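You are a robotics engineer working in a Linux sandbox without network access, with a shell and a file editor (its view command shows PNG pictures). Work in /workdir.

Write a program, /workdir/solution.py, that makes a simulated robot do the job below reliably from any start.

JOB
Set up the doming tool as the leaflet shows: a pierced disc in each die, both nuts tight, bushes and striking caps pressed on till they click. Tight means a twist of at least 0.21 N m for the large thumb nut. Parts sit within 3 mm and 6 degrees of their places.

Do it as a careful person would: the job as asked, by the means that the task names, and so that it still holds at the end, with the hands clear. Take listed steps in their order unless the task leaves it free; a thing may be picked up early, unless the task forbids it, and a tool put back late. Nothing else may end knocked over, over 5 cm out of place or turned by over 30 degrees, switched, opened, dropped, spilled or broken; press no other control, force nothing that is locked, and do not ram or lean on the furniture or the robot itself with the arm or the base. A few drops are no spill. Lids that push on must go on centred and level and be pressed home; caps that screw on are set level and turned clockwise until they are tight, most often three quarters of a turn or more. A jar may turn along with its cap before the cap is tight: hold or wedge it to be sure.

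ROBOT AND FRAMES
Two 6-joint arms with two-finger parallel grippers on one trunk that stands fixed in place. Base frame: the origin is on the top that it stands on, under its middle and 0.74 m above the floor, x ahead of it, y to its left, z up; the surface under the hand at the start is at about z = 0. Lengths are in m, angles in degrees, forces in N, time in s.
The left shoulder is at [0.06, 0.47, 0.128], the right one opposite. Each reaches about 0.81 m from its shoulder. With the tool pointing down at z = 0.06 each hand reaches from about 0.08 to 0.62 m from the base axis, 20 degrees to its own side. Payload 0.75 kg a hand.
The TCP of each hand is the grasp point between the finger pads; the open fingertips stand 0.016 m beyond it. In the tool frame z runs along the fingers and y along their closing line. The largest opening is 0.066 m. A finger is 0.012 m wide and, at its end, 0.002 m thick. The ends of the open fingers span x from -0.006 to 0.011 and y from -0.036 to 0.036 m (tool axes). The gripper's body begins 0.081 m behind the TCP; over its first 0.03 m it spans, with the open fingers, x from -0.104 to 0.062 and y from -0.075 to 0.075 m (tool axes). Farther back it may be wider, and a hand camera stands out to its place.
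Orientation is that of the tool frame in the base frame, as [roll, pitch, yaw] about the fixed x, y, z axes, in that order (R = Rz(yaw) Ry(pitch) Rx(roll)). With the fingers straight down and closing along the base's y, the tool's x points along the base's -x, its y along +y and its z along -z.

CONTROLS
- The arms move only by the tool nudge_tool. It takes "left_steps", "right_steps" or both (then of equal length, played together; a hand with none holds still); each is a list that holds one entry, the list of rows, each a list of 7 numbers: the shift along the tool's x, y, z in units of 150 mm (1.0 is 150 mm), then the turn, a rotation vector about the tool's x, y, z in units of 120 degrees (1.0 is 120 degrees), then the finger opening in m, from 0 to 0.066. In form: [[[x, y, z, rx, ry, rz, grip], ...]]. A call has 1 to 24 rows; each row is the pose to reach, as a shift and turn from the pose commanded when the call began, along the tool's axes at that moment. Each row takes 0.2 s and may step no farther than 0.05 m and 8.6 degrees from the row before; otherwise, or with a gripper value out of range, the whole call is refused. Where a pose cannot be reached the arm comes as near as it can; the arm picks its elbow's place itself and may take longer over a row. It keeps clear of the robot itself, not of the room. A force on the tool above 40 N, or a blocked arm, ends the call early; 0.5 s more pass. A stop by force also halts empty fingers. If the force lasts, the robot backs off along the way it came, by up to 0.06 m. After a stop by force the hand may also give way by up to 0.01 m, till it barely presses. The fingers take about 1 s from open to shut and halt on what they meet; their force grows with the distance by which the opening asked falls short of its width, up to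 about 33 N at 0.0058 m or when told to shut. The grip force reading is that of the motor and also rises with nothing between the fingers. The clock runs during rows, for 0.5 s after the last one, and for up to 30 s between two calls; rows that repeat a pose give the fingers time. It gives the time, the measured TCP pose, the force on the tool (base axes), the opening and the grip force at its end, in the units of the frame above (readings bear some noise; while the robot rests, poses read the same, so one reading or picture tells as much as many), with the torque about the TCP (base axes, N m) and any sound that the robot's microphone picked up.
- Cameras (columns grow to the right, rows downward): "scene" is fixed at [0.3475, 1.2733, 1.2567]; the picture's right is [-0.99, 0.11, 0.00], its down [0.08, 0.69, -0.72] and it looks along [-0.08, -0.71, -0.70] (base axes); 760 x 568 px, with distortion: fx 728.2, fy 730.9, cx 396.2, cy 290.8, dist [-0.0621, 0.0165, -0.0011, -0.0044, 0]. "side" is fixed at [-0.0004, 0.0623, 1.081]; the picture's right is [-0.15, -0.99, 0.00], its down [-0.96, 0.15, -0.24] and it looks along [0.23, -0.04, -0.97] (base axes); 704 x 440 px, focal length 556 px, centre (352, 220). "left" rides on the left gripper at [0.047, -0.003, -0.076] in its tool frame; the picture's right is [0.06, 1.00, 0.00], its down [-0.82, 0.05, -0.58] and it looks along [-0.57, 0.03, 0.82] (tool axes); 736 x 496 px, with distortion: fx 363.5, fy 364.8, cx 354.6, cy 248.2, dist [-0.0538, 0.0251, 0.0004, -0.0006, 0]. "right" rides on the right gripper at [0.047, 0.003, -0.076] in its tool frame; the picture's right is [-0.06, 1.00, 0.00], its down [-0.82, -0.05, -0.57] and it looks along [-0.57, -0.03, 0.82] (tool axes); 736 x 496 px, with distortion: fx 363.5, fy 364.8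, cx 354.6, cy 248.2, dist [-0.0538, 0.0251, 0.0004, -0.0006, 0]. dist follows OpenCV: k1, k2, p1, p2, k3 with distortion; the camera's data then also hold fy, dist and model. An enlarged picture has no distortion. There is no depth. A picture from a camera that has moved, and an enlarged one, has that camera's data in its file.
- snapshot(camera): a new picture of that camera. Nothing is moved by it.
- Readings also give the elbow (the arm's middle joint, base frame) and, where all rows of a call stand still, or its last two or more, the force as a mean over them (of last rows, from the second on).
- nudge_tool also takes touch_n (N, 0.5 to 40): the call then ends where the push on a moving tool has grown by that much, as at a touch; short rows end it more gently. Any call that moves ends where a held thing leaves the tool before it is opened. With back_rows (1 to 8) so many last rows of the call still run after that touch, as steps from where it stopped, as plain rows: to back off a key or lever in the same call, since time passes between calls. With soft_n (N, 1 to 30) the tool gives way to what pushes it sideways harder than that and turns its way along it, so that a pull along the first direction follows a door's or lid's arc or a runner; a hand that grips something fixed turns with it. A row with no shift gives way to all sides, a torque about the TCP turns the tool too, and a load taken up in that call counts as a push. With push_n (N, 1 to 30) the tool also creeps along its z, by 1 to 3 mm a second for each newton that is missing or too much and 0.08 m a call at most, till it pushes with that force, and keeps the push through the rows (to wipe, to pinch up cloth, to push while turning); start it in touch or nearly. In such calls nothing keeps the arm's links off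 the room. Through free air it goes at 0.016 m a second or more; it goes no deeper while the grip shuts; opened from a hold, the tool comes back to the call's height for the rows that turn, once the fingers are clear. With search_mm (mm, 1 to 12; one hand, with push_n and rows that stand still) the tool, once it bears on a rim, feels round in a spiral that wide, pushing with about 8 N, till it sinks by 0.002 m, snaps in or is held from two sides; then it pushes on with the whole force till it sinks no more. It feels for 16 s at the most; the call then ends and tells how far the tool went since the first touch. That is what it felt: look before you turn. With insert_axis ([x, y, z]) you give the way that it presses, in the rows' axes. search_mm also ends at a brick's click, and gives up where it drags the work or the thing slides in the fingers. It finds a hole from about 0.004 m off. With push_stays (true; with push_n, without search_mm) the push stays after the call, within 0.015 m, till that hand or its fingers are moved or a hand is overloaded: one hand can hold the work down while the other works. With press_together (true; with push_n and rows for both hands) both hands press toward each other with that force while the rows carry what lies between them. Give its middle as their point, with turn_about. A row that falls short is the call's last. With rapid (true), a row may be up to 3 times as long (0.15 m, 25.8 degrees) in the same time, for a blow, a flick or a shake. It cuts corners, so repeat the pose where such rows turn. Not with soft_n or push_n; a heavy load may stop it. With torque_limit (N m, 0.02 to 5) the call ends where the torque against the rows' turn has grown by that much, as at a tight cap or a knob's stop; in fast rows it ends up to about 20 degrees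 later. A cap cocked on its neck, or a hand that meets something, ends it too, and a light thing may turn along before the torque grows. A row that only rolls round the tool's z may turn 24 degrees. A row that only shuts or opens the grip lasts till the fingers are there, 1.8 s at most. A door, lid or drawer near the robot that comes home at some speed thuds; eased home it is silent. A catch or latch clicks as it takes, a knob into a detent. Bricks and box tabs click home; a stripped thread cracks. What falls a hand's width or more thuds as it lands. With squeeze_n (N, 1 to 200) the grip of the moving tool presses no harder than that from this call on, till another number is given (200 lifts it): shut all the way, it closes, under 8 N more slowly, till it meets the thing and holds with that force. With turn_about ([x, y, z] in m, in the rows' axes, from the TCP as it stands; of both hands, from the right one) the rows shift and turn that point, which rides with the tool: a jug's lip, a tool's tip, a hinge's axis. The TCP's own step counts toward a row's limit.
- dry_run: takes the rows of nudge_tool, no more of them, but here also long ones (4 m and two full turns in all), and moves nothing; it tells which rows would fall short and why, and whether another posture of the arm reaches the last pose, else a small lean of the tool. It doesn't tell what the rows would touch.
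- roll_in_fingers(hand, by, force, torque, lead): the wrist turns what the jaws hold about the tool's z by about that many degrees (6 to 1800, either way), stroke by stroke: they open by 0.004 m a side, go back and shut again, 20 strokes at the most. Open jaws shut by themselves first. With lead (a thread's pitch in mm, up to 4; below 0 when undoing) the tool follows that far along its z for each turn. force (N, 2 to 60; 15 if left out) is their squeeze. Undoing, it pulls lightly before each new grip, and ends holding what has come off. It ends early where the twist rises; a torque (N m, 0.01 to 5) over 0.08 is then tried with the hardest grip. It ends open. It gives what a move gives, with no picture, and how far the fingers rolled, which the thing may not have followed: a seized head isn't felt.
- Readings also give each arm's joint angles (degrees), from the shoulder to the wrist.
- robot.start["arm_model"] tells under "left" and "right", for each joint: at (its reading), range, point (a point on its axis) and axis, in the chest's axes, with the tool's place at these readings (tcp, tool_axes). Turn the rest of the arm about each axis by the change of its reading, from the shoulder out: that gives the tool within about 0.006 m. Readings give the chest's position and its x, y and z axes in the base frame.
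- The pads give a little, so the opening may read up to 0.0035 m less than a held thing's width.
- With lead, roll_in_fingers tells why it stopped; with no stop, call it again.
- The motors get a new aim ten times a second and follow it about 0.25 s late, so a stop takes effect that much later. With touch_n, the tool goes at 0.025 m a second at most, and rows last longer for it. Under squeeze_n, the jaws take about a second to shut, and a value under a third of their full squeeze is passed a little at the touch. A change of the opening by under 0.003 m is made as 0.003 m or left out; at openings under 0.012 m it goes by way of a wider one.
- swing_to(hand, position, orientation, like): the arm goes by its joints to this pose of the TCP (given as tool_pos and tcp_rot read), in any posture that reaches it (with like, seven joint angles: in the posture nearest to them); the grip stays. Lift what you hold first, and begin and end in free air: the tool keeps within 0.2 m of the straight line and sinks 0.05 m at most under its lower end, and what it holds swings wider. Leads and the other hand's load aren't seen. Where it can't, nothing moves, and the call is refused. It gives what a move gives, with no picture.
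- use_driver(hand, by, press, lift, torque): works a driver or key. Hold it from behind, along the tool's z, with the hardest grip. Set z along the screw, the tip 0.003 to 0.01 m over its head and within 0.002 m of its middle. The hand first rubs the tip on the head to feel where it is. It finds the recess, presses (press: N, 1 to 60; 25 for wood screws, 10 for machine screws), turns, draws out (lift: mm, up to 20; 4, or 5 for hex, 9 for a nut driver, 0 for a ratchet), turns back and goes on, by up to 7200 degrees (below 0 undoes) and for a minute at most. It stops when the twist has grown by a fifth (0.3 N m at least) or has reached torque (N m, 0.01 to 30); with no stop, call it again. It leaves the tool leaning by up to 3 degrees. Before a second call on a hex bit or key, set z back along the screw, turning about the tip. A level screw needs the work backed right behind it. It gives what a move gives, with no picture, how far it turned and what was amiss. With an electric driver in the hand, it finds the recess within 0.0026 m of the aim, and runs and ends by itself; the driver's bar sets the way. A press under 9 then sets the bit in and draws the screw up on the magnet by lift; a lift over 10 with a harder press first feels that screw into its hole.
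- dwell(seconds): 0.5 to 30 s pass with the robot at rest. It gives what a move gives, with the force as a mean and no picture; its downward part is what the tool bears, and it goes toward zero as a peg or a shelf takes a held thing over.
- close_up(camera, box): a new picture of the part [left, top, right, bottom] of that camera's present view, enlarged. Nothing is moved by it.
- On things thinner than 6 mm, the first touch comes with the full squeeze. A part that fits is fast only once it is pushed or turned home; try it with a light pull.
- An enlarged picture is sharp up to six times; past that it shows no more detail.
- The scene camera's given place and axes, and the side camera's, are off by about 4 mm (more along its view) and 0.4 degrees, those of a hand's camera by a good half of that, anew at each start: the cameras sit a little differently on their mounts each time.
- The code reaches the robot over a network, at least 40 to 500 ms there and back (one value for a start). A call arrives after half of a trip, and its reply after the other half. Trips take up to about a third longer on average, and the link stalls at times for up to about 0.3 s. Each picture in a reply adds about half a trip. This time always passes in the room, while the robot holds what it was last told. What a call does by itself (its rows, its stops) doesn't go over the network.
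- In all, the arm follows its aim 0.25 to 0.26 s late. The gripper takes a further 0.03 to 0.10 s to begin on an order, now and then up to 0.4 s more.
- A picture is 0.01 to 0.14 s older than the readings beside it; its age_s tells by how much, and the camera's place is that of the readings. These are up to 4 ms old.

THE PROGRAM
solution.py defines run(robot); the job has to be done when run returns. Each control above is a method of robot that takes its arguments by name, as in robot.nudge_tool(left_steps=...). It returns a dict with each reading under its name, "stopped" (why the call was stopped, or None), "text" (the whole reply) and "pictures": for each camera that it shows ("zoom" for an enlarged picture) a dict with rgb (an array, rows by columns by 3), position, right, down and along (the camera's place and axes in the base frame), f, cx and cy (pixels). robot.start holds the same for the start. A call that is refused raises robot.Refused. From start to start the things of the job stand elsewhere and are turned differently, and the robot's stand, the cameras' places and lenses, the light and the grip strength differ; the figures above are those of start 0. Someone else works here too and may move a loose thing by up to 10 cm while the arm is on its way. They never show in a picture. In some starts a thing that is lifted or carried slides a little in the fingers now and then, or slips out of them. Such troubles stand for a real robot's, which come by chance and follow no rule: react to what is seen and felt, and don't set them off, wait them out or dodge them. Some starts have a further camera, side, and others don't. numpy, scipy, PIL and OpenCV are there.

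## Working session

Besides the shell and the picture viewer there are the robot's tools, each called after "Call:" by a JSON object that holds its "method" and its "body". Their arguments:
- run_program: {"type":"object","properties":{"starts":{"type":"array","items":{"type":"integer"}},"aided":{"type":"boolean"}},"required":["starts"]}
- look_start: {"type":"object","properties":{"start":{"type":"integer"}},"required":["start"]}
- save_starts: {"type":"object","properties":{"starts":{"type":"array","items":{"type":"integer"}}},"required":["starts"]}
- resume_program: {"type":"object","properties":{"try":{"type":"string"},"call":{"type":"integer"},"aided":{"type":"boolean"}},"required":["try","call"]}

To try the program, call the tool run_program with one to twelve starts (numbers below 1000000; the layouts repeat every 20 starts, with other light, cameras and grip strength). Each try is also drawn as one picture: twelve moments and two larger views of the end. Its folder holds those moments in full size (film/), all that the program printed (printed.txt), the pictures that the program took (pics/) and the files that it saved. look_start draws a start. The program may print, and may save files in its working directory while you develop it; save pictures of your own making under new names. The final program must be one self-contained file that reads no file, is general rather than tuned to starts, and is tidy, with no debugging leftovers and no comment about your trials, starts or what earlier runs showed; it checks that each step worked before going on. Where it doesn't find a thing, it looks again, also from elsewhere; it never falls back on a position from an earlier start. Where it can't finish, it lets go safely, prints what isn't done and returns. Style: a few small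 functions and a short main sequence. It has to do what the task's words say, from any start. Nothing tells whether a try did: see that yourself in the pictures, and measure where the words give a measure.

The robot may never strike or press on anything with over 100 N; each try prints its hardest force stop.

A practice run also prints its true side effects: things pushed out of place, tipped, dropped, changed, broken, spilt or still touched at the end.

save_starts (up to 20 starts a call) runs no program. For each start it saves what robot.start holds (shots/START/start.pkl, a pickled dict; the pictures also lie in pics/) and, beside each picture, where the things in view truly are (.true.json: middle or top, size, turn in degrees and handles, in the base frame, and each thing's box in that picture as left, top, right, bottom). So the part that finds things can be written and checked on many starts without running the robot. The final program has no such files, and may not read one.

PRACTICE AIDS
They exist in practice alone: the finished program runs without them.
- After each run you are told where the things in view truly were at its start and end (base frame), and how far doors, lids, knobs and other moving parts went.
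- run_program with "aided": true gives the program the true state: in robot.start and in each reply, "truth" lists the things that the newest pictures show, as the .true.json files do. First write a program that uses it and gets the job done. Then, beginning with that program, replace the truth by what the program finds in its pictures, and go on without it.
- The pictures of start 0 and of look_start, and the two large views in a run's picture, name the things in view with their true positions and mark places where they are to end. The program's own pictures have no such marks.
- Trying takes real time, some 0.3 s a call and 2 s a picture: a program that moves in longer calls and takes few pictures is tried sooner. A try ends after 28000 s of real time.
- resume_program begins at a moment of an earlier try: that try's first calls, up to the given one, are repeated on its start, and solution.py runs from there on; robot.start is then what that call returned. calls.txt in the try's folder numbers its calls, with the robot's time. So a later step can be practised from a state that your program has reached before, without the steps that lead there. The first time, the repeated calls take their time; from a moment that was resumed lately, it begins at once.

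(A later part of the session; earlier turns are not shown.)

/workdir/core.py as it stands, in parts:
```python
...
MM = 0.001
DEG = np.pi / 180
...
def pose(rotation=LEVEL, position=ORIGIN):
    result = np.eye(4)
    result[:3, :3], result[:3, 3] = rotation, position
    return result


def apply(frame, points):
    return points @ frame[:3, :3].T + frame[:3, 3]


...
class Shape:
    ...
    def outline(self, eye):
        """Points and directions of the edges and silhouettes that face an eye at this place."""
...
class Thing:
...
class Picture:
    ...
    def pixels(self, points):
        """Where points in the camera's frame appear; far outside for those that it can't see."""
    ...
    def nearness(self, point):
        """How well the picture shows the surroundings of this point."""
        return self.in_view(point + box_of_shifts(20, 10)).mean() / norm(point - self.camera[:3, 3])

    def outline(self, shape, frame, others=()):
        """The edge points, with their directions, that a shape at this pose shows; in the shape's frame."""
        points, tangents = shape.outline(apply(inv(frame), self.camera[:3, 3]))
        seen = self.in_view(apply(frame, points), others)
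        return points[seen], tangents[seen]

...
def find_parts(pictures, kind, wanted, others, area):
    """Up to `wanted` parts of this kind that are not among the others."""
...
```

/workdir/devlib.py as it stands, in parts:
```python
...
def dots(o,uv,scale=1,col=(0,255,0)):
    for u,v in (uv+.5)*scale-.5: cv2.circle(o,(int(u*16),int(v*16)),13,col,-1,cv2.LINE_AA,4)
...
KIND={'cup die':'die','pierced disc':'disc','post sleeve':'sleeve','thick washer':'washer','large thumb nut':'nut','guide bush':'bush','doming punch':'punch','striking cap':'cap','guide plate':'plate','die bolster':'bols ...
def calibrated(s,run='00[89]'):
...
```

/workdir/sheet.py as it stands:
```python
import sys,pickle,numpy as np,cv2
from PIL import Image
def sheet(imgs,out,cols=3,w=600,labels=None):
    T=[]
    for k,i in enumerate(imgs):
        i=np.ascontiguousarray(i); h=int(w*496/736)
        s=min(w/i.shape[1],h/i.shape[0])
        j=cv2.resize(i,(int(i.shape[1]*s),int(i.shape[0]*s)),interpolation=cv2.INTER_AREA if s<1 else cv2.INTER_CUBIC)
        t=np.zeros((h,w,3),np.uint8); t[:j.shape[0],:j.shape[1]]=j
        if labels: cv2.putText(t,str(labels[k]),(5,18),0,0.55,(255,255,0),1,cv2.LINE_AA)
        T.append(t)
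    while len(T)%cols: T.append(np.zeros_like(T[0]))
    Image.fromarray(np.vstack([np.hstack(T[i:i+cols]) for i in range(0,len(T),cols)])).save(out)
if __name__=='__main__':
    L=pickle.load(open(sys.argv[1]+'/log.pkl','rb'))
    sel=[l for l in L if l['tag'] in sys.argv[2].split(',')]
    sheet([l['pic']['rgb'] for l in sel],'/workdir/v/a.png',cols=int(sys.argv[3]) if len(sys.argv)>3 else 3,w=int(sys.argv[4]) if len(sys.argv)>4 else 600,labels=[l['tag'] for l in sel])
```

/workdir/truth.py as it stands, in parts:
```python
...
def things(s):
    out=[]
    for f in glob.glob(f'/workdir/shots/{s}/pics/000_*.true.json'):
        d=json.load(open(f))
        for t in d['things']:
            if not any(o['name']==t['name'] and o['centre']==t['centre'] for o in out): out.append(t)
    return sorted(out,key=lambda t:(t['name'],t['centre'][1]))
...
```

```bash
cd /workdir && cat >> devlib.py <<'EOF'
def crop(p,t,others=(),half=0.045,size=300):
    c=apply(inv(p.camera),t.middle); u,v=p.pixels(c); k=size/(2*half*p.focal[0]/c[2])
    o=cv2.warpAffine((255*(p.rgb/255.)**.7).astype(np.uint8),np.array([[k,0,size/2-k*u],[0,k,size/2-k*v]]),(size,size),flags=cv2.INTER_CUBIC)
    P,_=p.outline(t.shape,t.frame,others)
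    if len(P): dots(o,(p.pixels(apply(inv(p.camera)@t.frame,P))-[u,v])*k+size/2)
    return o
def tiles(O,cols,out='/workdir/v/a.png'):
    O=list(O)
    while len(O)%cols: O.append(np.zeros_like(O[0]))
    cv2.imwrite(out,np.vstack([np.hstack(O[i:i+cols]) for i in range(0,len(O),cols)])[...,::-1])
EOF
cat > t5.py <<'EOF'
from devlib import *
import sys
O=[]
for a in sys.argv[1:]:
    s,k=a.split(':'); s=int(s); arms,al,T=calibrated(s); tr=truth.things(s)
    K=T+[Thing('holder',T[1].frame@pose(position=np.array([88,y,9])*MM)) for y in (0,85)]; area=(0.12,T[0].frame[0,3]+0.15),(T[1].frame[1,3]-0.17,T[0].frame[1,3]+0.15)
    print(k,'truth',[(t['centre'],t['tilt']) for t in tr if KIND[t['name']]==k])
    F=find_parts(al,k,2,K,area)
    for p,spot in find_parts.trials: print('  %.2f'%p.score,spot/MM,p.middle/MM,'%.0f'%(np.arccos(p.frame[2,2])/DEG))
    O+=[crop(p,F[-1],K) for p in sorted(al,key=lambda p:-p.nearness(F[-1].middle))[:5]]
tiles(O,5)
EOF
python3 t5.py 9:sleeve 3:cap 14:nut 7:punch
```

```text
sleeve truth [([0.149, 0.203, 0.011], 90), ([0.382, 0.204, 0.021], 0)]
  1.30 [380.   207.85  27.  ] [378.9  207.75  20.89] 2
  0.99 [152.   207.85  15.  ] [146.51 203.52  13.55] 73
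  0.12 [368.   163.85  45.  ] [380.77 174.42  20.42] 87
  0.07 [160.   155.85  45.  ] [150.18 167.66  12.28] 87
  0.08 [368.   127.85  57.  ] [357.7  122.    11.28] 88
  0.05 [164.   119.85  57.  ] [172.43 108.15  27.87] 44
cap truth [([0.164, -0.345, 0.017], 27)]
  1.03 [ 172.   -342.87   15.  ] [ 171.06 -342.61    8.79] 3
  1.31 [ 216.   -418.87   21.  ] [ 218.72 -417.92   17.66] 2
  0.82 [192.   177.13  21.  ] [190.04 181.61   7.69] 3
  0.78 [188.   137.13  21.  ] [188.58 138.59   5.72] 4
nut truth [([0.208, 0.125, 0.017], 0), ([0.27, 0.148, 0.017], 0)]
  0.84 [ 192.   -312.64   21.  ] [ 189.59 -308.74   16.4 ] 3
  0.79 [ 196.   -196.64   21.  ] [ 196.39 -195.31    7.55] 2
  1.27 [272.   147.36  15.  ] [269.31 146.37  16.02] 0
  1.08 [208.   123.36  15.  ] [207.66 124.54  16.85] 7
  0.13 [ 360.   -256.64   15.  ] [ 370.1  -245.75   16.99] 3
  0.17 [ 380.   -224.64   21.  ] [ 373.91 -237.7     5.5 ] 7
punch truth [([0.433, -0.32, 0.044], 0), ([0.425, -0.134, 0.018], 90)]
  0.95 [428.   320.92  39.  ] [438.04 324.53  32.58] 132
  0.89 [440.   140.92  39.  ] [442.36 144.1   32.91] 111
  1.16 [ 432.   -135.08   21.  ] [ 431.62 -140.14   18.25] 91
  1.48 [ 440.   -323.08   69.  ] [ 439.35 -320.71   48.05] 1
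  0.51 [ 144.   -423.08   15.  ] [ 151.57 -429.04   37.59] 2
  0.49 [496.   -59.08  69.  ] [499.75 -58.46  45.63] 0
```

View /workdir/v/a.png

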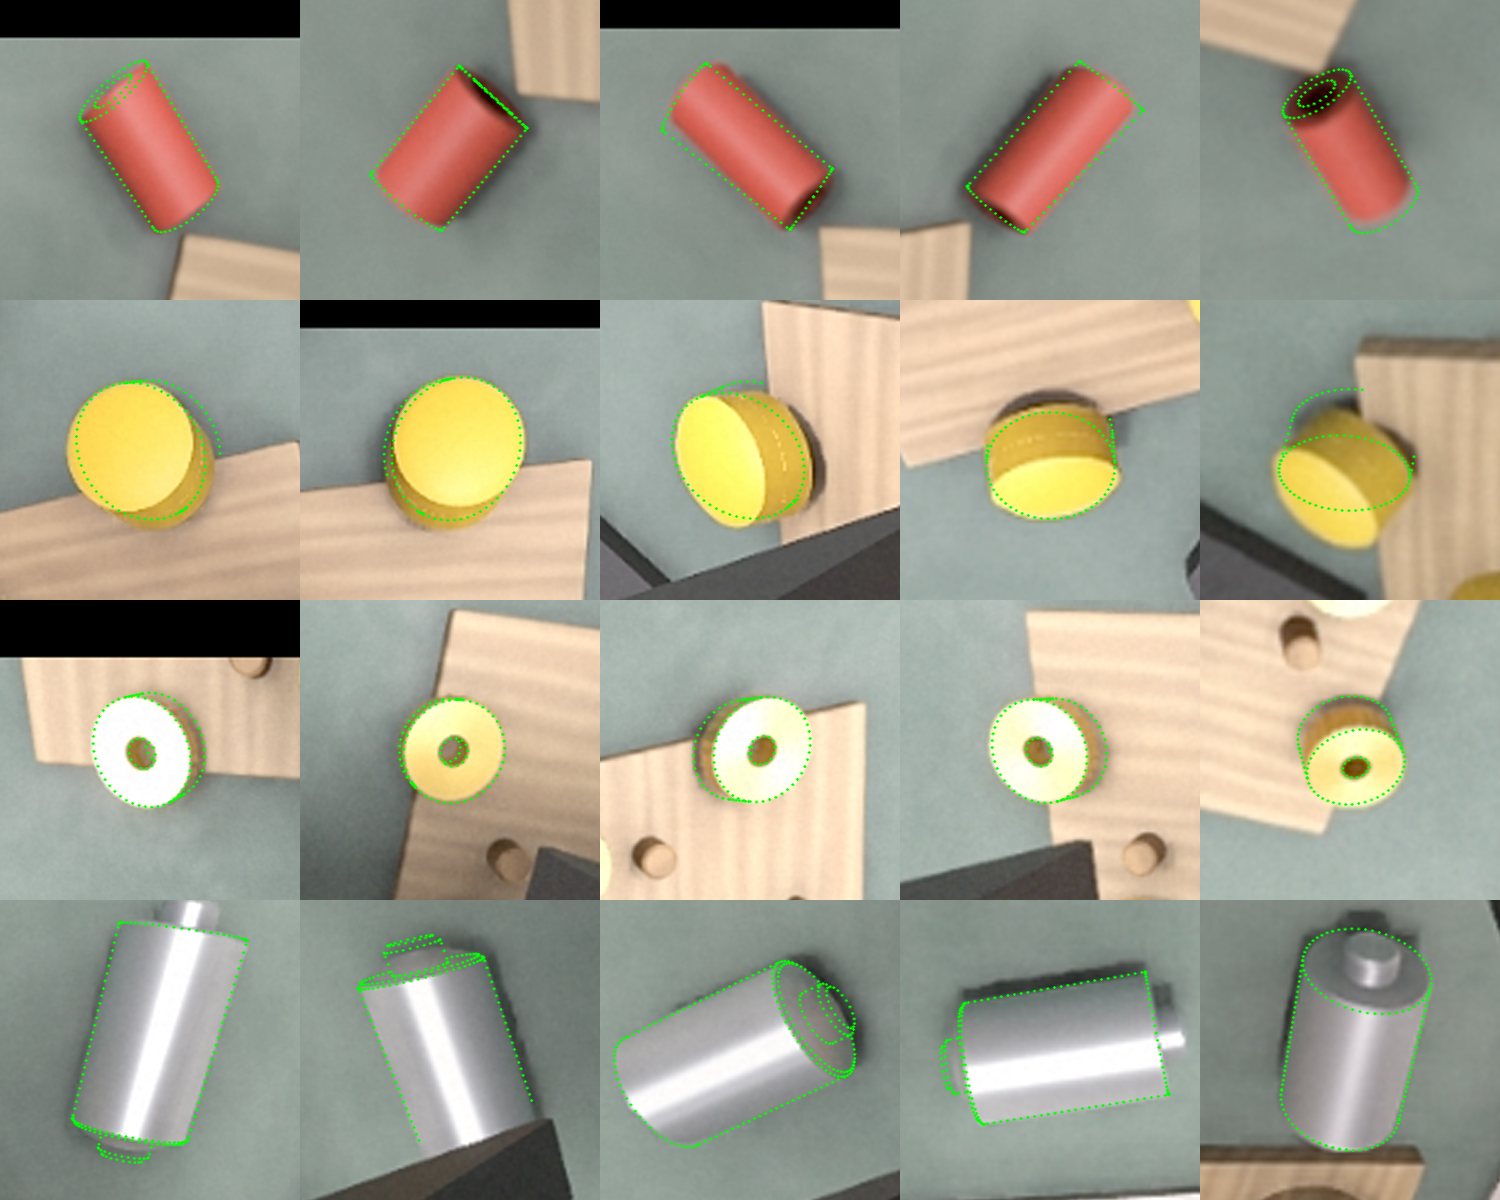

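```bash
cd /workdir && cat build.py && cat src/00* 2>/dev/null; ls src dev; cat src/10_geometry.py src/20_arm.py
```

```text
import sys,glob
parts=[open(f).read().rstrip('\n') for f in sorted(glob.glob('/workdir/src/*.py'))]
text='\n\n\n'.join(parts)+'\n'
open('/workdir/core.py','w').write(text)
for h in sys.argv[1:]:
    if h!='final': text+='\n\n'+open(f'/workdir/dev/{h}.py').read()
if sys.argv[1:]: open('/workdir/solution.py','w').write(text)
dev:
survey.py

src:
10_geometry.py
20_arm.py
30_shapes.py
40_vision.py
50_calibrate.py
60_find.py
from functools import cached_property

import cv2
import numpy as np
from numpy.linalg import inv, norm
from scipy.ndimage import gaussian_filter, maximum_filter
from scipy.spatial.transform import Rotation

MM = 0.001
DEG = np.pi / 180
X, Y, Z = np.eye(3)
ORIGIN = np.zeros(3)
LEVEL = np.eye(3)


# ---------------------------------------------------------------- geometry

def unit(v):
    return v / np.maximum(norm(v, axis=-1, keepdims=True), 1e-12)


def turn(vector):
    """Rotation matrix of a rotation vector (or of an array of them)."""
    return Rotation.from_rotvec(vector).as_matrix()


def turn_vector(rotation):
    return Rotation.from_matrix(rotation).as_rotvec()


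def pose(rotation=LEVEL, position=ORIGIN):
    result = np.eye(4)
    result[:3, :3], result[:3, 3] = rotation, position
    return result


def apply(frame, points):
    return points @ frame[:3, :3].T + frame[:3, 3]


def shifted(frame, offset):
    return pose(position=offset) @ frame


def nudged(frame, twist):
    """The frame shifted by twist[:3] and turned about its own origin by twist[3:]."""
    return pose(turn(twist[3:]) @ frame[:3, :3], frame[:3, 3] + twist[:3])


def hand_axes(heading, pitch=0.0):
    """Fingers down, hand camera looking toward `heading`, tips swung that way by `pitch`."""
    return turn(heading * Z) @ turn((np.pi - pitch) * Y)
# ---------------------------------------------------------------- arms

UPPER_ARM, FOREARM, HAND_LENGTH = np.array([0.05955, 0, 0.3]), 0.3, 0.2
JOINT_LOW = np.array([-170, -100, 27, -150, 15, -166]) * DEG
JOINT_HIGH = np.array([170, 66, 172, 150, 120, 166]) * DEG
STIFFNESS = np.array([43, 265, 227, 10.4, 37, 10.4])
SLACK = np.array([0.32, 0.68, 0.5, 0.17, 0.16, 0.3]) * DEG
WIDE_OPEN = 0.066


class Arm:
    """One arm. Poses are true ones: `offset` holds what the joints truly have beyond their readings."""

    def __init__(self, robot, side):
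        self.robot, self.side, self.sign = robot, side, 1 if side == "left" else -1
        self.shoulder = np.add(robot.start["arm_model"][side]["point"][1], robot.start["chest position"])
        self.offset = np.zeros(6)
        self.grip = WIDE_OPEN
        self.take(robot.start)
        self.forget_aim()
        self.given_mount = inv(self.forward(self.joints)) @ camera_pose(robot.start["pictures"][side])
        self.mount = self.given_mount

    def frames(self, q):
        """Axis and place of each joint, and the tool's pose."""
        rotation, place, axes, places = LEVEL, self.shoulder, [], []
        links = ORIGIN, UPPER_ARM, FOREARM * X, ORIGIN, ORIGIN, HAND_LENGTH * X
        turns = turn(np.array([Z, Y, Y, X, Y, X]) * (q - [0, 0, np.pi / 2, 0, 0, 0])[:, None])
        for axis, step, link in zip((Z, Y, Y, X, Y, X), turns, links):
            axes.append(rotation @ axis)
            places.append(place)
            rotation = rotation @ step
            place = place + rotation @ link
        return np.array(axes), np.array(places), pose(rotation @ [Z, Y, -X], place)

    def forward(self, q):
        return self.frames(q)[2]

    def inverse(self, tool):
        """Joint angles for a tool pose, elbow up; the arm is stretched out where it can't reach."""
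        wrist = tool[:3, 3] - HAND_LENGTH * tool[:3, 2] - self.shoulder
        upper, span = norm(UPPER_ARM), norm(wrist)
        corner = np.arccos(np.clip((span ** 2 - upper ** 2 - FOREARM ** 2) / (2 * upper * FOREARM), -1, 1))
        rise = np.arcsin(wrist[2] / span) + np.arctan2(FOREARM * np.sin(corner), upper + FOREARM * np.cos(corner))
        bend, azimuth = np.arctan2(UPPER_ARM[0], UPPER_ARM[2]), np.arctan2(wrist[1], wrist[0])
        w = (turn(azimuth * Z) @ turn((corner - rise) * Y)).T @ tool[:3, :3] @ [-Z, Y, X]
        return np.array([azimuth, np.pi / 2 - rise - bend, corner + bend, np.arctan2(w[1, 0], -w[2, 0]),
                         np.arccos(np.clip(w[0, 0], -1, 1)), np.arctan2(w[0, 1], w[0, 2])])

    def margin(self, tool):
        """How far the joints are from the ends of their useful range at this pose."""
        q = self.inverse(tool)
        return min((q - JOINT_LOW).min(), (JOINT_HIGH - q).min())

    def sag(self, q, push=ORIGIN):
        """How far the aim must lead the joints to bear the arm's weight and to give this push."""
        axes, places, tool = self.frames(q)
        torque = np.zeros(6)
        for joints, point, force in ((2, places[2], 5.2 * Z), (3, places[3], 4.0 * Z),
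                                     (6, apply(tool, np.array([0, 0, -0.13])), 4.5 * Z), (6, tool[:3, 3], push)):
            torque[:joints] += (axes * np.cross(point - places, force)).sum(1)[:joints]
        return torque / STIFFNESS

    def take(self, reply):
        axes = Rotation.from_euler("xyz", reply[self.side + "_tcp_rot"], degrees=True).as_matrix()
        self.joints = self.inverse(pose(axes, reply[self.side + "_tool_pos"]))
        self.opening = reply[self.side + "_opening"]
        self.reply = reply

    def forget_aim(self):
        """Guess the motors' aim anew, after the robot has moved it by itself."""
        self.lag = np.zeros(6)
        self.aim = self.joints + self.sag(self.joints)

    @property
    def tool(self):
        return self.forward(self.joints + self.offset)

    def path(self, start, goal, step):
        """Joint readings along a straight line, with the wrist turning the way its joints allow."""
        q0, q1 = self.inverse(start), self.inverse(goal)
        swing = max(abs(q1 - q0)[3:].max(), norm(turn_vector(goal[:3, :3] @ start[:3, :3].T)))
        count = int(max(norm(goal[:3, 3] - start[:3, 3]) / step, swing / (7 * DEG))) + 1
        return [self.inverse(pose(self.forward(q0 + t * (q1 - q0))[:3, :3], (1 - t) * start[:3, 3] + t * goal[:3, 3]))
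                - self.offset for t in np.arange(1, count + 1) / count]

    def move(self, *goals, step=0.04, push=ORIGIN, free=True):
        """Go through these poses, leading each joint by its sag and friction. False if the robot stopped short."""
        aims, last, start, run = [], self.joints, self.tool, np.zeros(6)
        for goal in goals:
            for q in self.path(start, goal, step):
                moving = abs(q - last) > 0.03 * DEG
                run = np.where(moving & (run * (q - last) < 0), 0, run) + moving * (q - last)
                self.lag = np.where(moving, SLACK * np.sign(q - last), self.lag)
                aims.append(q + self.sag(q, push) + self.lag)
                last = np.where(moving, q, last)
            start = goal
        if not self.send(aims + aims[-1:]):
            return False
        if free:
            slid = abs(run) > 0.3 * DEG
            self.aim = np.where(slid, self.joints + self.sag(self.joints) + self.lag, self.aim)
            self.lag = np.clip(self.aim - self.joints - self.sag(self.joints), -SLACK, SLACK)
        return True

    def send(self, aims, **options):
        """Play joint aims as rows of nudge_tool."""
        rows = [self.aim]
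        for aim in aims:
            change = inv(self.forward(rows[-1])) @ self.forward(aim)
            count = int(max(norm(change[:3, 3]) / 0.047, norm(turn_vector(change[:3, :3])) / (8.2 * DEG))) + 1
            rows += list(np.linspace(rows[-1], aim, count + 1)[1:])
        for first in range(1, len(rows), 24):
            batch, back = rows[first:first + 24], inv(self.forward(self.aim))
            steps = [back @ self.forward(aim) for aim in batch]
            steps = [np.r_[s[:3, 3] / 0.15, turn_vector(s[:3, :3]) / (120 * DEG), self.grip].tolist() for s in steps]
            self.take(self.robot.nudge_tool(**{self.side + "_steps": [steps]}, **options))
            self.aim = batch[-1]
            if self.reply["stopped"]:
                self.forget_aim()
                return False
        return True

    def set_grip(self, opening, squeeze=200):
        self.grip = float(np.clip(opening, 0, WIDE_OPEN))
        self.send([self.aim], squeeze_n=squeeze)


def camera_pose(picture):
    axes = np.array([picture["right"], picture["down"], picture["along"]]).T
    return pose(turn(turn_vector(axes)), picture["position"])
```

```bash
cd /workdir && cat src/30_shapes.py src/40_vision.py
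```

```text
# ---------------------------------------------------------------- shapes

class Shape:
    """Turned solids on upright axes, with an optional block and loose lines. Sizes are given in mm."""

    def __init__(self, *profiles, at=(0,), block=None, holes=(), lines=()):
        self.block = None if block is None else np.array([[-block[0] / 2, -block[1] / 2, 0],
                                                          [block[0] / 2, block[1] / 2, block[2]]]) * MM
        edges, walls = [straight_edge(*np.array(line) * MM, ORIGIN) for line in lines], []
        for profile, x in zip(profiles, np.array(at) * MM):
            corners = np.array(profile) * MM
            sides = np.roll(corners, -1, 0) - corners
            outward = unit(sides[:, ::-1] * [1, -1])
            walls += [(x, *corner, side[0], side[1] or 1e-5) for corner, side in zip(corners, sides)]
            edges += [round_edge(x, *corner, normal)
                      for corner, normal in zip(corners, unit(outward + np.roll(outward, 1, 0))) if corner[0]]
        if block:
            corners = self.block[1] * [[1, 1, 1], [-1, 1, 1], [-1, -1, 1], [1, -1, 1]]
            for a, b in zip(corners, np.roll(corners, 1, 0)):
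                out = unit((a + b) * [1, 1, 0])
                edges += [straight_edge(a, b, out + Z), straight_edge(a * [1, 1, 0], b * [1, 1, 0], out - Z)]
            edges += [round_edge(x * MM, r * MM, self.block[1, 2], (-1, 1)) for x, r in holes]
        self.walls = np.reshape(walls, (-1, 5))
        self.edges = np.concatenate(edges, axis=1)
        low, high = self.edges[0].min(0), self.edges[0].max(0)
        self.height, self.radius = high[2], high[1]
        self.middle, self.extent = (low + high) / 2, norm(high - low) / 2
        if len(profiles) == 1:
            core = (corners + corners.mean(0)) / 2
            self.flesh = np.vstack([round_edge(0, r, z, (0, 0))[0, ::3] for r, z in core])

    def outline(self, eye):
        """Points and directions of the edges and silhouettes that face an eye at this place."""
        edges = [self.edges]
        for x, r, z, _, rise in self.walls[(self.walls[:, 4] > 3 * MM) & (self.walls[:, 3] == 0)]:
            spread = np.arccos(min(1, r / np.hypot(eye[0] - x, eye[1])))
            for angle in np.arctan2(eye[1], eye[0] - x) + np.array([spread, -spread]):
                out = np.array([np.cos(angle), np.sin(angle), 0])
                edges.append(straight_edge(x * X + r * out + z * Z, x * X + r * out + (z + rise) * Z, out))
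        points, tangents, normals = np.concatenate(edges, axis=1)
        seen = ~self.hides(eye, points + 0.15 * MM * normals)
        return points[seen], tangents[seen]

    def hides(self, eye, points):
        """Which of these points the solid hides from the eye."""
        ray = eye - points
        x, r, z, widen, rise = self.walls.T[:, :, None]
        dx, dy, dz = points[:, 0] - x, points[:, 1], points[:, 2] - z
        here, rate = r + widen / rise * dz, widen / rise * ray[:, 2]
        a, b = ray[:, 0] ** 2 + ray[:, 1] ** 2 - rate ** 2, ray[:, 0] * dx + ray[:, 1] * dy - rate * here
        with np.errstate(all="ignore"):
            t = (np.sqrt(b * b - a * (dx * dx + dy * dy - here * here)) * [[[1]], [[-1]]] - b) / a
            hidden = ((t > 0) & (t < 1) & (abs((dz + t * ray[:, 2]) / rise - 0.5) < 0.5)).any((0, 1))
            if self.block is not None:
                t = (self.block[:, None] - points) / ray
                hidden |= np.maximum(t.min(0).max(1), 0) < np.minimum(t.max(0).min(1), 1)
        return hidden


def straight_edge(a, b, normal):
    count = int(np.clip(norm(b - a) / (2 * MM), 3, 50))
    points = a + (b - a) * (np.arange(count)[:, None] + 0.5) / count
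    return np.array(np.broadcast_arrays(points, unit(b - a), unit(normal)))


def round_edge(x, r, z, normal):
    angle = np.linspace(0, 2 * np.pi, int(np.clip(np.pi * r / MM, 14, 64)), endpoint=False)
    out = np.c_[np.cos(angle), np.sin(angle), 0 * angle]
    return np.array([x * X + r * out + z * Z, np.cross(Z, out), normal[0] * out + normal[1] * Z])


def tube(inner, outer, top, bottom=0):
    return [(inner, bottom), (outer, bottom), (outer, top), (inner, top)]


RING = [(28.8, 17.2), (34.1, 17.2), (34.1, 23.5), (30.3, 23.5), (28.8, 21)]
POST = [(0, 17.2), (6, 17.2), (6, 67), (4, 67), (4, 90), (3, 91), (0, 91)]
SHAPES = {
    "left board": Shape(block=(250, 220, 9)),
    "right board": Shape(block=(250, 240, 9)),
    "bolster": Shape(RING, RING, POST, POST, at=(36, -36, 98, -98), block=(239.5, 79.2, 17.2)),
    "plate": Shape(block=(228, 57.7, 10), holes=((36, 22.3), (-36, 22.3), (98, 6.3), (-98, 6.3))),
    "die": Shape([(0, 0), (27.9, 0), (27.9, 30), (23, 30), (21.1, 28.3), (18.6, 28.3), (0, 20)]),
    "disc": Shape(tube(19.4, 20.45, 0.9)),
    "sleeve": Shape(tube(6.3, 11.7, 41.6)),
    "washer": Shape([(4.3, 0), (11.7, 0), (11.7, 4), (5.6, 4), (4.3, 2.8)]),
    "nut": Shape(tube(4, 14.7, 15)),
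    "bush": Shape([(18.5, 0), (21.8, 0), (21.8, 9.2), (26.4, 9.2), (26.4, 21.7), (20.4, 21.7), (18.5, 19.7)]),
    "punch": Shape([(0, 0), (18.05, 5), (18.05, 60.7), (17, 61.7), (8, 61.7), (8, 68.1), (6.4, 69.7), (0, 69.7)]),
    "cap": Shape([(0, 0), (19, 0), (19, 15.6), (0, 19)]),
    "holder": Shape(tube(18.4, 24.8, 22.6)),
}
FINGER_EDGE = np.array([[15, 17, -17.2], [8.78, 0.14, 16.8], [-1.13, -0.16, 16], [-13, 3.25, -15]])
FINGER_SHADOWS = (np.array([*FINGER_EDGE, [19.5, 29, -41], [0, 60, -45], [-40, 60, -45], [-28.5, 7.6, -55]]),
                  np.array([[32.5, 5, -52], [32.5, 70, -52], [5, 10, -60], [5, 70, -60]]))


def both_fingers(points, opening):
    """Points given for one finger in mm from its inner face, placed on both fingers at this opening."""
    one = points + [0, opening / MM / 2, 0]
    return one, one * [1, -1, 1]


class Thing:
    def __init__(self, kind, frame):
        self.kind, self.shape, self.frame = kind, SHAPES[kind], frame

    @property
    def middle(self):
        return apply(self.frame, self.shape.middle)

    @property
    def lowest(self):
        return apply(self.frame, self.shape.edges[0])[:, 2].min()

    @property
    def solid(self):
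        """Bodies that enclose it: (frame at the middle, half length, half width, half height, corner radius)."""
        shape, bodies = self.shape, []
        if shape.block is not None:
            bodies.append((shape.block.mean(0), *(shape.block[1] - shape.block.mean(0)), 0))
        for x, r, z, widen, rise in shape.walls[(shape.walls[:, 4] > 0.5 * MM) & (shape.walls[:, 3] >= 0)]:
            bodies.append(([x, 0, z + rise / 2], 0, 0, rise / 2, r + widen))
        return [(self.frame @ pose(position=middle), *sizes) for middle, *sizes in bodies]


def distance(points, bodies):
    """Distance from each point to the nearest of these bodies; below zero inside one."""
    nearest = np.full(points.shape[:-1], np.inf)
    for frame, length, width, height, radius in bodies:
        local = abs((points - frame[:3, 3]) @ frame[:3, :3]) - [length, width, height]
        side = corner_distance(local[..., 0], local[..., 1]) - radius
        nearest = np.minimum(nearest, corner_distance(side, local[..., 2]))
    return nearest


def corner_distance(a, b):
    return np.hypot(np.maximum(a, 0), np.maximum(b, 0)) + np.minimum(np.maximum(a, b), 0)
# ---------------------------------------------------------------- pictures

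class Picture:
    """A picture of a hand camera, as log brightness and two log colour ratios."""

    def __init__(self, arm, data):
        self.arm, self.opening = arm, arm.opening
        self.joints = arm.inverse(camera_pose(data) @ inv(arm.given_mount))
        self.focal = np.float32([data["f"], data.get("fy", data["f"])])
        self.centre = np.float32([data["cx"], data["cy"]]) - 0.5
        self.lens = data.get("dist", np.zeros(5))
        red, green, blue = cv2.split(np.log(cv2.GaussianBlur(data["rgb"].astype(np.float32), (0, 0), 0.8) + 6))
        self.image = cv2.merge([(red + green + blue) / 3, 2.5 * (red - green), 2 * (blue - green)])
        self.place_camera()
        self.mask_fingers()

    def place_camera(self):
        self.camera = self.arm.forward(self.joints + self.arm.offset) @ self.arm.mount

    @cached_property
    def edge_tensor(self):
        """For each pixel, the strength and direction of the edge there."""
        smooth = cv2.GaussianBlur(self.image, (0, 0), 1.2)
        gx, gy = cv2.Sobel(smooth, -1, 1, 0) / 8, cv2.Sobel(smooth, -1, 0, 1) / 8
        xx, xy, yy = (cv2.transform(product, np.ones((1, 3))) for product in (gx * gx, gx * gy, gy * gy))
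        return cv2.merge([xx, xy, yy]) * (self.clear / (xx + yy + 0.035 ** 2))[..., None]

    def mask_fingers(self):
        self.clear = np.zeros(self.image.shape[:2], np.uint8)
        self.clear[1:-1, 1:-1] = 1
        for finger in (half for shadow in FINGER_SHADOWS for half in both_fingers(shadow, self.opening)):
            corners = apply(inv(self.arm.mount), finger * MM)
            pixels = corners[:, :2] / corners[:, 2:] * self.focal + self.centre
            cv2.fillConvexPoly(self.clear, cv2.convexHull(pixels.astype(np.int32)), 0)
        self.clear = cv2.erode(self.clear, np.ones((7, 7)))

    def without(self, things):
        """The mask of the pixels that show neither the fingers nor these things."""
        clear = self.clear.copy()
        for frame, length, width, height, radius in (body for thing in things for body in thing.solid):
            ring = round_edge(0, radius + MM, 0, (0, 0))[0]
            rim = ring + np.sign(ring) * [length, width, 0]
            corners = apply(inv(self.camera) @ frame, np.vstack([rim - height * Z, rim + height * Z]))
            if corners[:, 2].min() > 0:
                cv2.fillConvexPoly(clear, cv2.convexHull(self.pixels(corners).astype(np.int32)), 0)
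        return clear

    def pixels(self, points):
        """Where points in the camera's frame appear; far outside for those that it can't see."""
        depth = np.maximum(points[..., 2], 1e-3)
        a, b = np.clip(points[..., 0] / depth, -1.5, 1.5), np.clip(points[..., 1] / depth, -1.5, 1.5)
        k1, k2, p1, p2, _ = map(float, self.lens)
        square = a * a + b * b
        gain = 1 + square * (k1 + k2 * square) + 2 * (p1 * b + p2 * a)
        return np.stack([a * gain + p2 * square, b * gain + p1 * square], -1) * self.focal + self.centre

    def in_view(self, points, others=()):
        """Which of these world points the picture shows, past the fingers and these other things."""
        eye = self.camera[:3, 3]
        seen = sample(self.clear, self.pixels(apply(inv(self.camera), points))) > 0
        rays = unit(points - eye)
        for other in others:
            toward = other.middle - eye
            near = seen & ((rays @ toward) ** 2 > toward @ toward - other.shape.extent ** 2)
            if near.any():
                back = inv(other.frame)
                seen[near] = ~other.shape.hides(apply(back, eye), apply(back, points[near] - 2 * MM * rays[near]))
        return seen

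    def nearness(self, point):
        """How well the picture shows the surroundings of this point."""
        return self.in_view(point + box_of_shifts(20, 10)).mean() / norm(point - self.camera[:3, 3])

    def outline(self, shape, frame, others=()):
        """The edge points, with their directions, that a shape at this pose shows; in the shape's frame."""
        points, tangents = shape.outline(apply(inv(frame), self.camera[:3, 3]))
        seen = self.in_view(apply(frame, points), others)
        return points[seen], tangents[seen]

    def find_edges(self, points, tangents, reach, image=None):
        """Near each point (camera frame), the likeliest edge across its tangent: pixel, normal and strength."""
        pixels = self.pixels(points)
        along = unit(self.pixels(points + 1e-4 * tangents) - pixels)
        normal = along[:, ::-1] * [-1, 1]
        steps = np.arange(-1.5 * reach - 1, 1.5 * reach + 1.1, 0.5)
        line = pixels[:, None] + steps[:, None] * normal[:, None]
        profile = sum(sample(self.image if image is None else image, line + side * along[:, None])
                      for side in (-1.5, 0, 1.5)) / 3
        slope = norm(np.atleast_3d(profile[:, 2:] - profile[:, :-2]), axis=-1)
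        before, at, after = slope[:, :-2], slope[:, 1:-1], slope[:, 2:]
        strength = (at / (at + 0.06)) ** 2 * (at >= after) * (at > before)
        strength *= sample(self.clear, line[:, 2:-2])
        best = np.arange(len(points)), (strength * np.exp(-0.5 * (steps[2:-2] / reach) ** 2)).argmax(1)
        fine = np.clip((before - after)[best] / np.minimum((before - 2 * at + after)[best], -1e-9), -1, 1)
        return pixels + (steps[2:-2][best[1]] + fine / 4)[:, None] * normal, normal, strength[best]

    def edge_score(self, points, tangents, shifts):
        """How many of the points (camera frame) lie on a matching edge, for each shift of them all."""
        a, b = unit(self.pixels(points + 1e-4 * tangents) - self.pixels(points)).T
        weights = np.c_[b * b - a * a / 2, -3 * a * b, a * a - b * b / 2].astype(np.float32)
        values = sample(self.edge_tensor, self.pixels(np.float32(shifts)[:, None] + np.float32(points)))
        return values.reshape(len(shifts), -1) @ weights.ravel()


def sample(image, pixels):
    flat = pixels.astype(np.float32).reshape(len(pixels), -1, 2)
    values = cv2.remap(image, flat, None, cv2.INTER_LINEAR) if flat.size else np.zeros(0, image.dtype)
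    return values.reshape(pixels.shape[:-1] + image.shape[2:])


def refine(sights, frames, size, reaches, images=None):
    """Fit unknowns x (in units of their expected spread) to the edges in pictures.

    sights: (picture, points, tangents); frames(x): for each sight the pose of its points in the camera's frame.
    Returns x and, for each sight, how well each point lies on an edge."""
    x = np.zeros(size)
    start = frames(x)
    rates = np.array([[np.r_[b[:3, 3] - a[:3, 3], turn_vector(b[:3, :3] @ a[:3, :3].T)] / 0.01
                       for a, b in zip(start, frames(0.01 * e))] for e in np.eye(size)]).transpose(1, 2, 0)
    for reach in reaches:
        found = [picture.find_edges(apply(frame, points), tangents @ frame[:3, :3].T, reach, images and images[picture])
                 for (picture, points, tangents), frame in zip(sights, frames(x))]
        for _ in range(2):
            matrix, gradient, fits = np.eye(size), x.copy(), []
            for (picture, points, _), (edge, normal, strength), frame, rate in zip(sights, found, frames(x), rates):
                seen = apply(frame, points)
                error = ((picture.pixels(seen) - edge) * normal).sum(1)
                pull = np.c_[normal, -(normal * seen[:, :2]).sum(1) / seen[:, 2]] * picture.focal[0] / seen[:, 2:]
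                rows = np.c_[pull, np.cross(seen - frame[:3, 3], pull)] @ rate
                weight = strength / (1 + (error / (0.4 * reach)) ** 2) ** 2 / max(1, 0.4 * reach) ** 2
                matrix += rows.T @ (weight[:, None] * rows)
                gradient += rows.T @ (weight * error)
                fits.append(np.minimum(strength / 0.2, 1) * np.exp(-(error / 1.1) ** 4))
            x = x - np.linalg.solve(matrix, gradient)
    return x, fits


def scan(pictures, shape, frame, shifts, others=()):
    """The share of the shape's outline that lies on edges, for each of these world shifts of its pose."""
    total, count = np.zeros(len(shifts)), 20
    for picture in pictures:
        points, tangents = picture.outline(shape, frame, others)
        if len(points):
            view, thin = inv(picture.camera), slice(None, None, 1 + len(points) // 90)
            seen = view @ frame
            total += picture.edge_score(apply(seen, points[thin]), tangents[thin] @ seen[:3, :3].T,
                                        shifts @ view[:3, :3].T)
            count += len(points[thin])
    return total / count


def fit(pictures, shape, frame, spread, others=(), reaches=(3, 2, 1.5)):
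    """The shape's pose fitted to the pictures' edges, and the share of its outline that then lies on one.

    spread: 6 x n, the twists about the shape's middle by which the pose may be off."""
    sights = [(picture, *picture.outline(shape, frame, others)) for picture in pictures]
    sights = [sight for sight in sights if len(sight[1]) > 5]
    if not sights:
        return frame, 0.0
    views, centred = [inv(sight[0].camera) for sight in sights], frame @ pose(position=shape.middle)

    def placed(x):
        return nudged(centred, spread @ x) @ pose(position=-shape.middle)

    x, fits = refine(sights, lambda x: [view @ placed(x) for view in views], spread.shape[1], reaches)
    fits = np.concatenate(fits)
    return placed(x), fits.sum() / (len(fits) + 15)


def spread(shift, rise, lean, spin=0):
    """Expected errors of a pose: sideways and upward in mm, leaning and spinning in degrees."""
    return np.diag([shift * MM, shift * MM, rise * MM, lean * DEG, lean * DEG, spin * DEG])


def box_of_shifts(reach, step, rises=(0,)):
    side = np.arange(-reach, reach + step / 2, step)
    return np.stack(np.meshgrid(side, side, rises), -1).reshape(-1, 3) * MM
```

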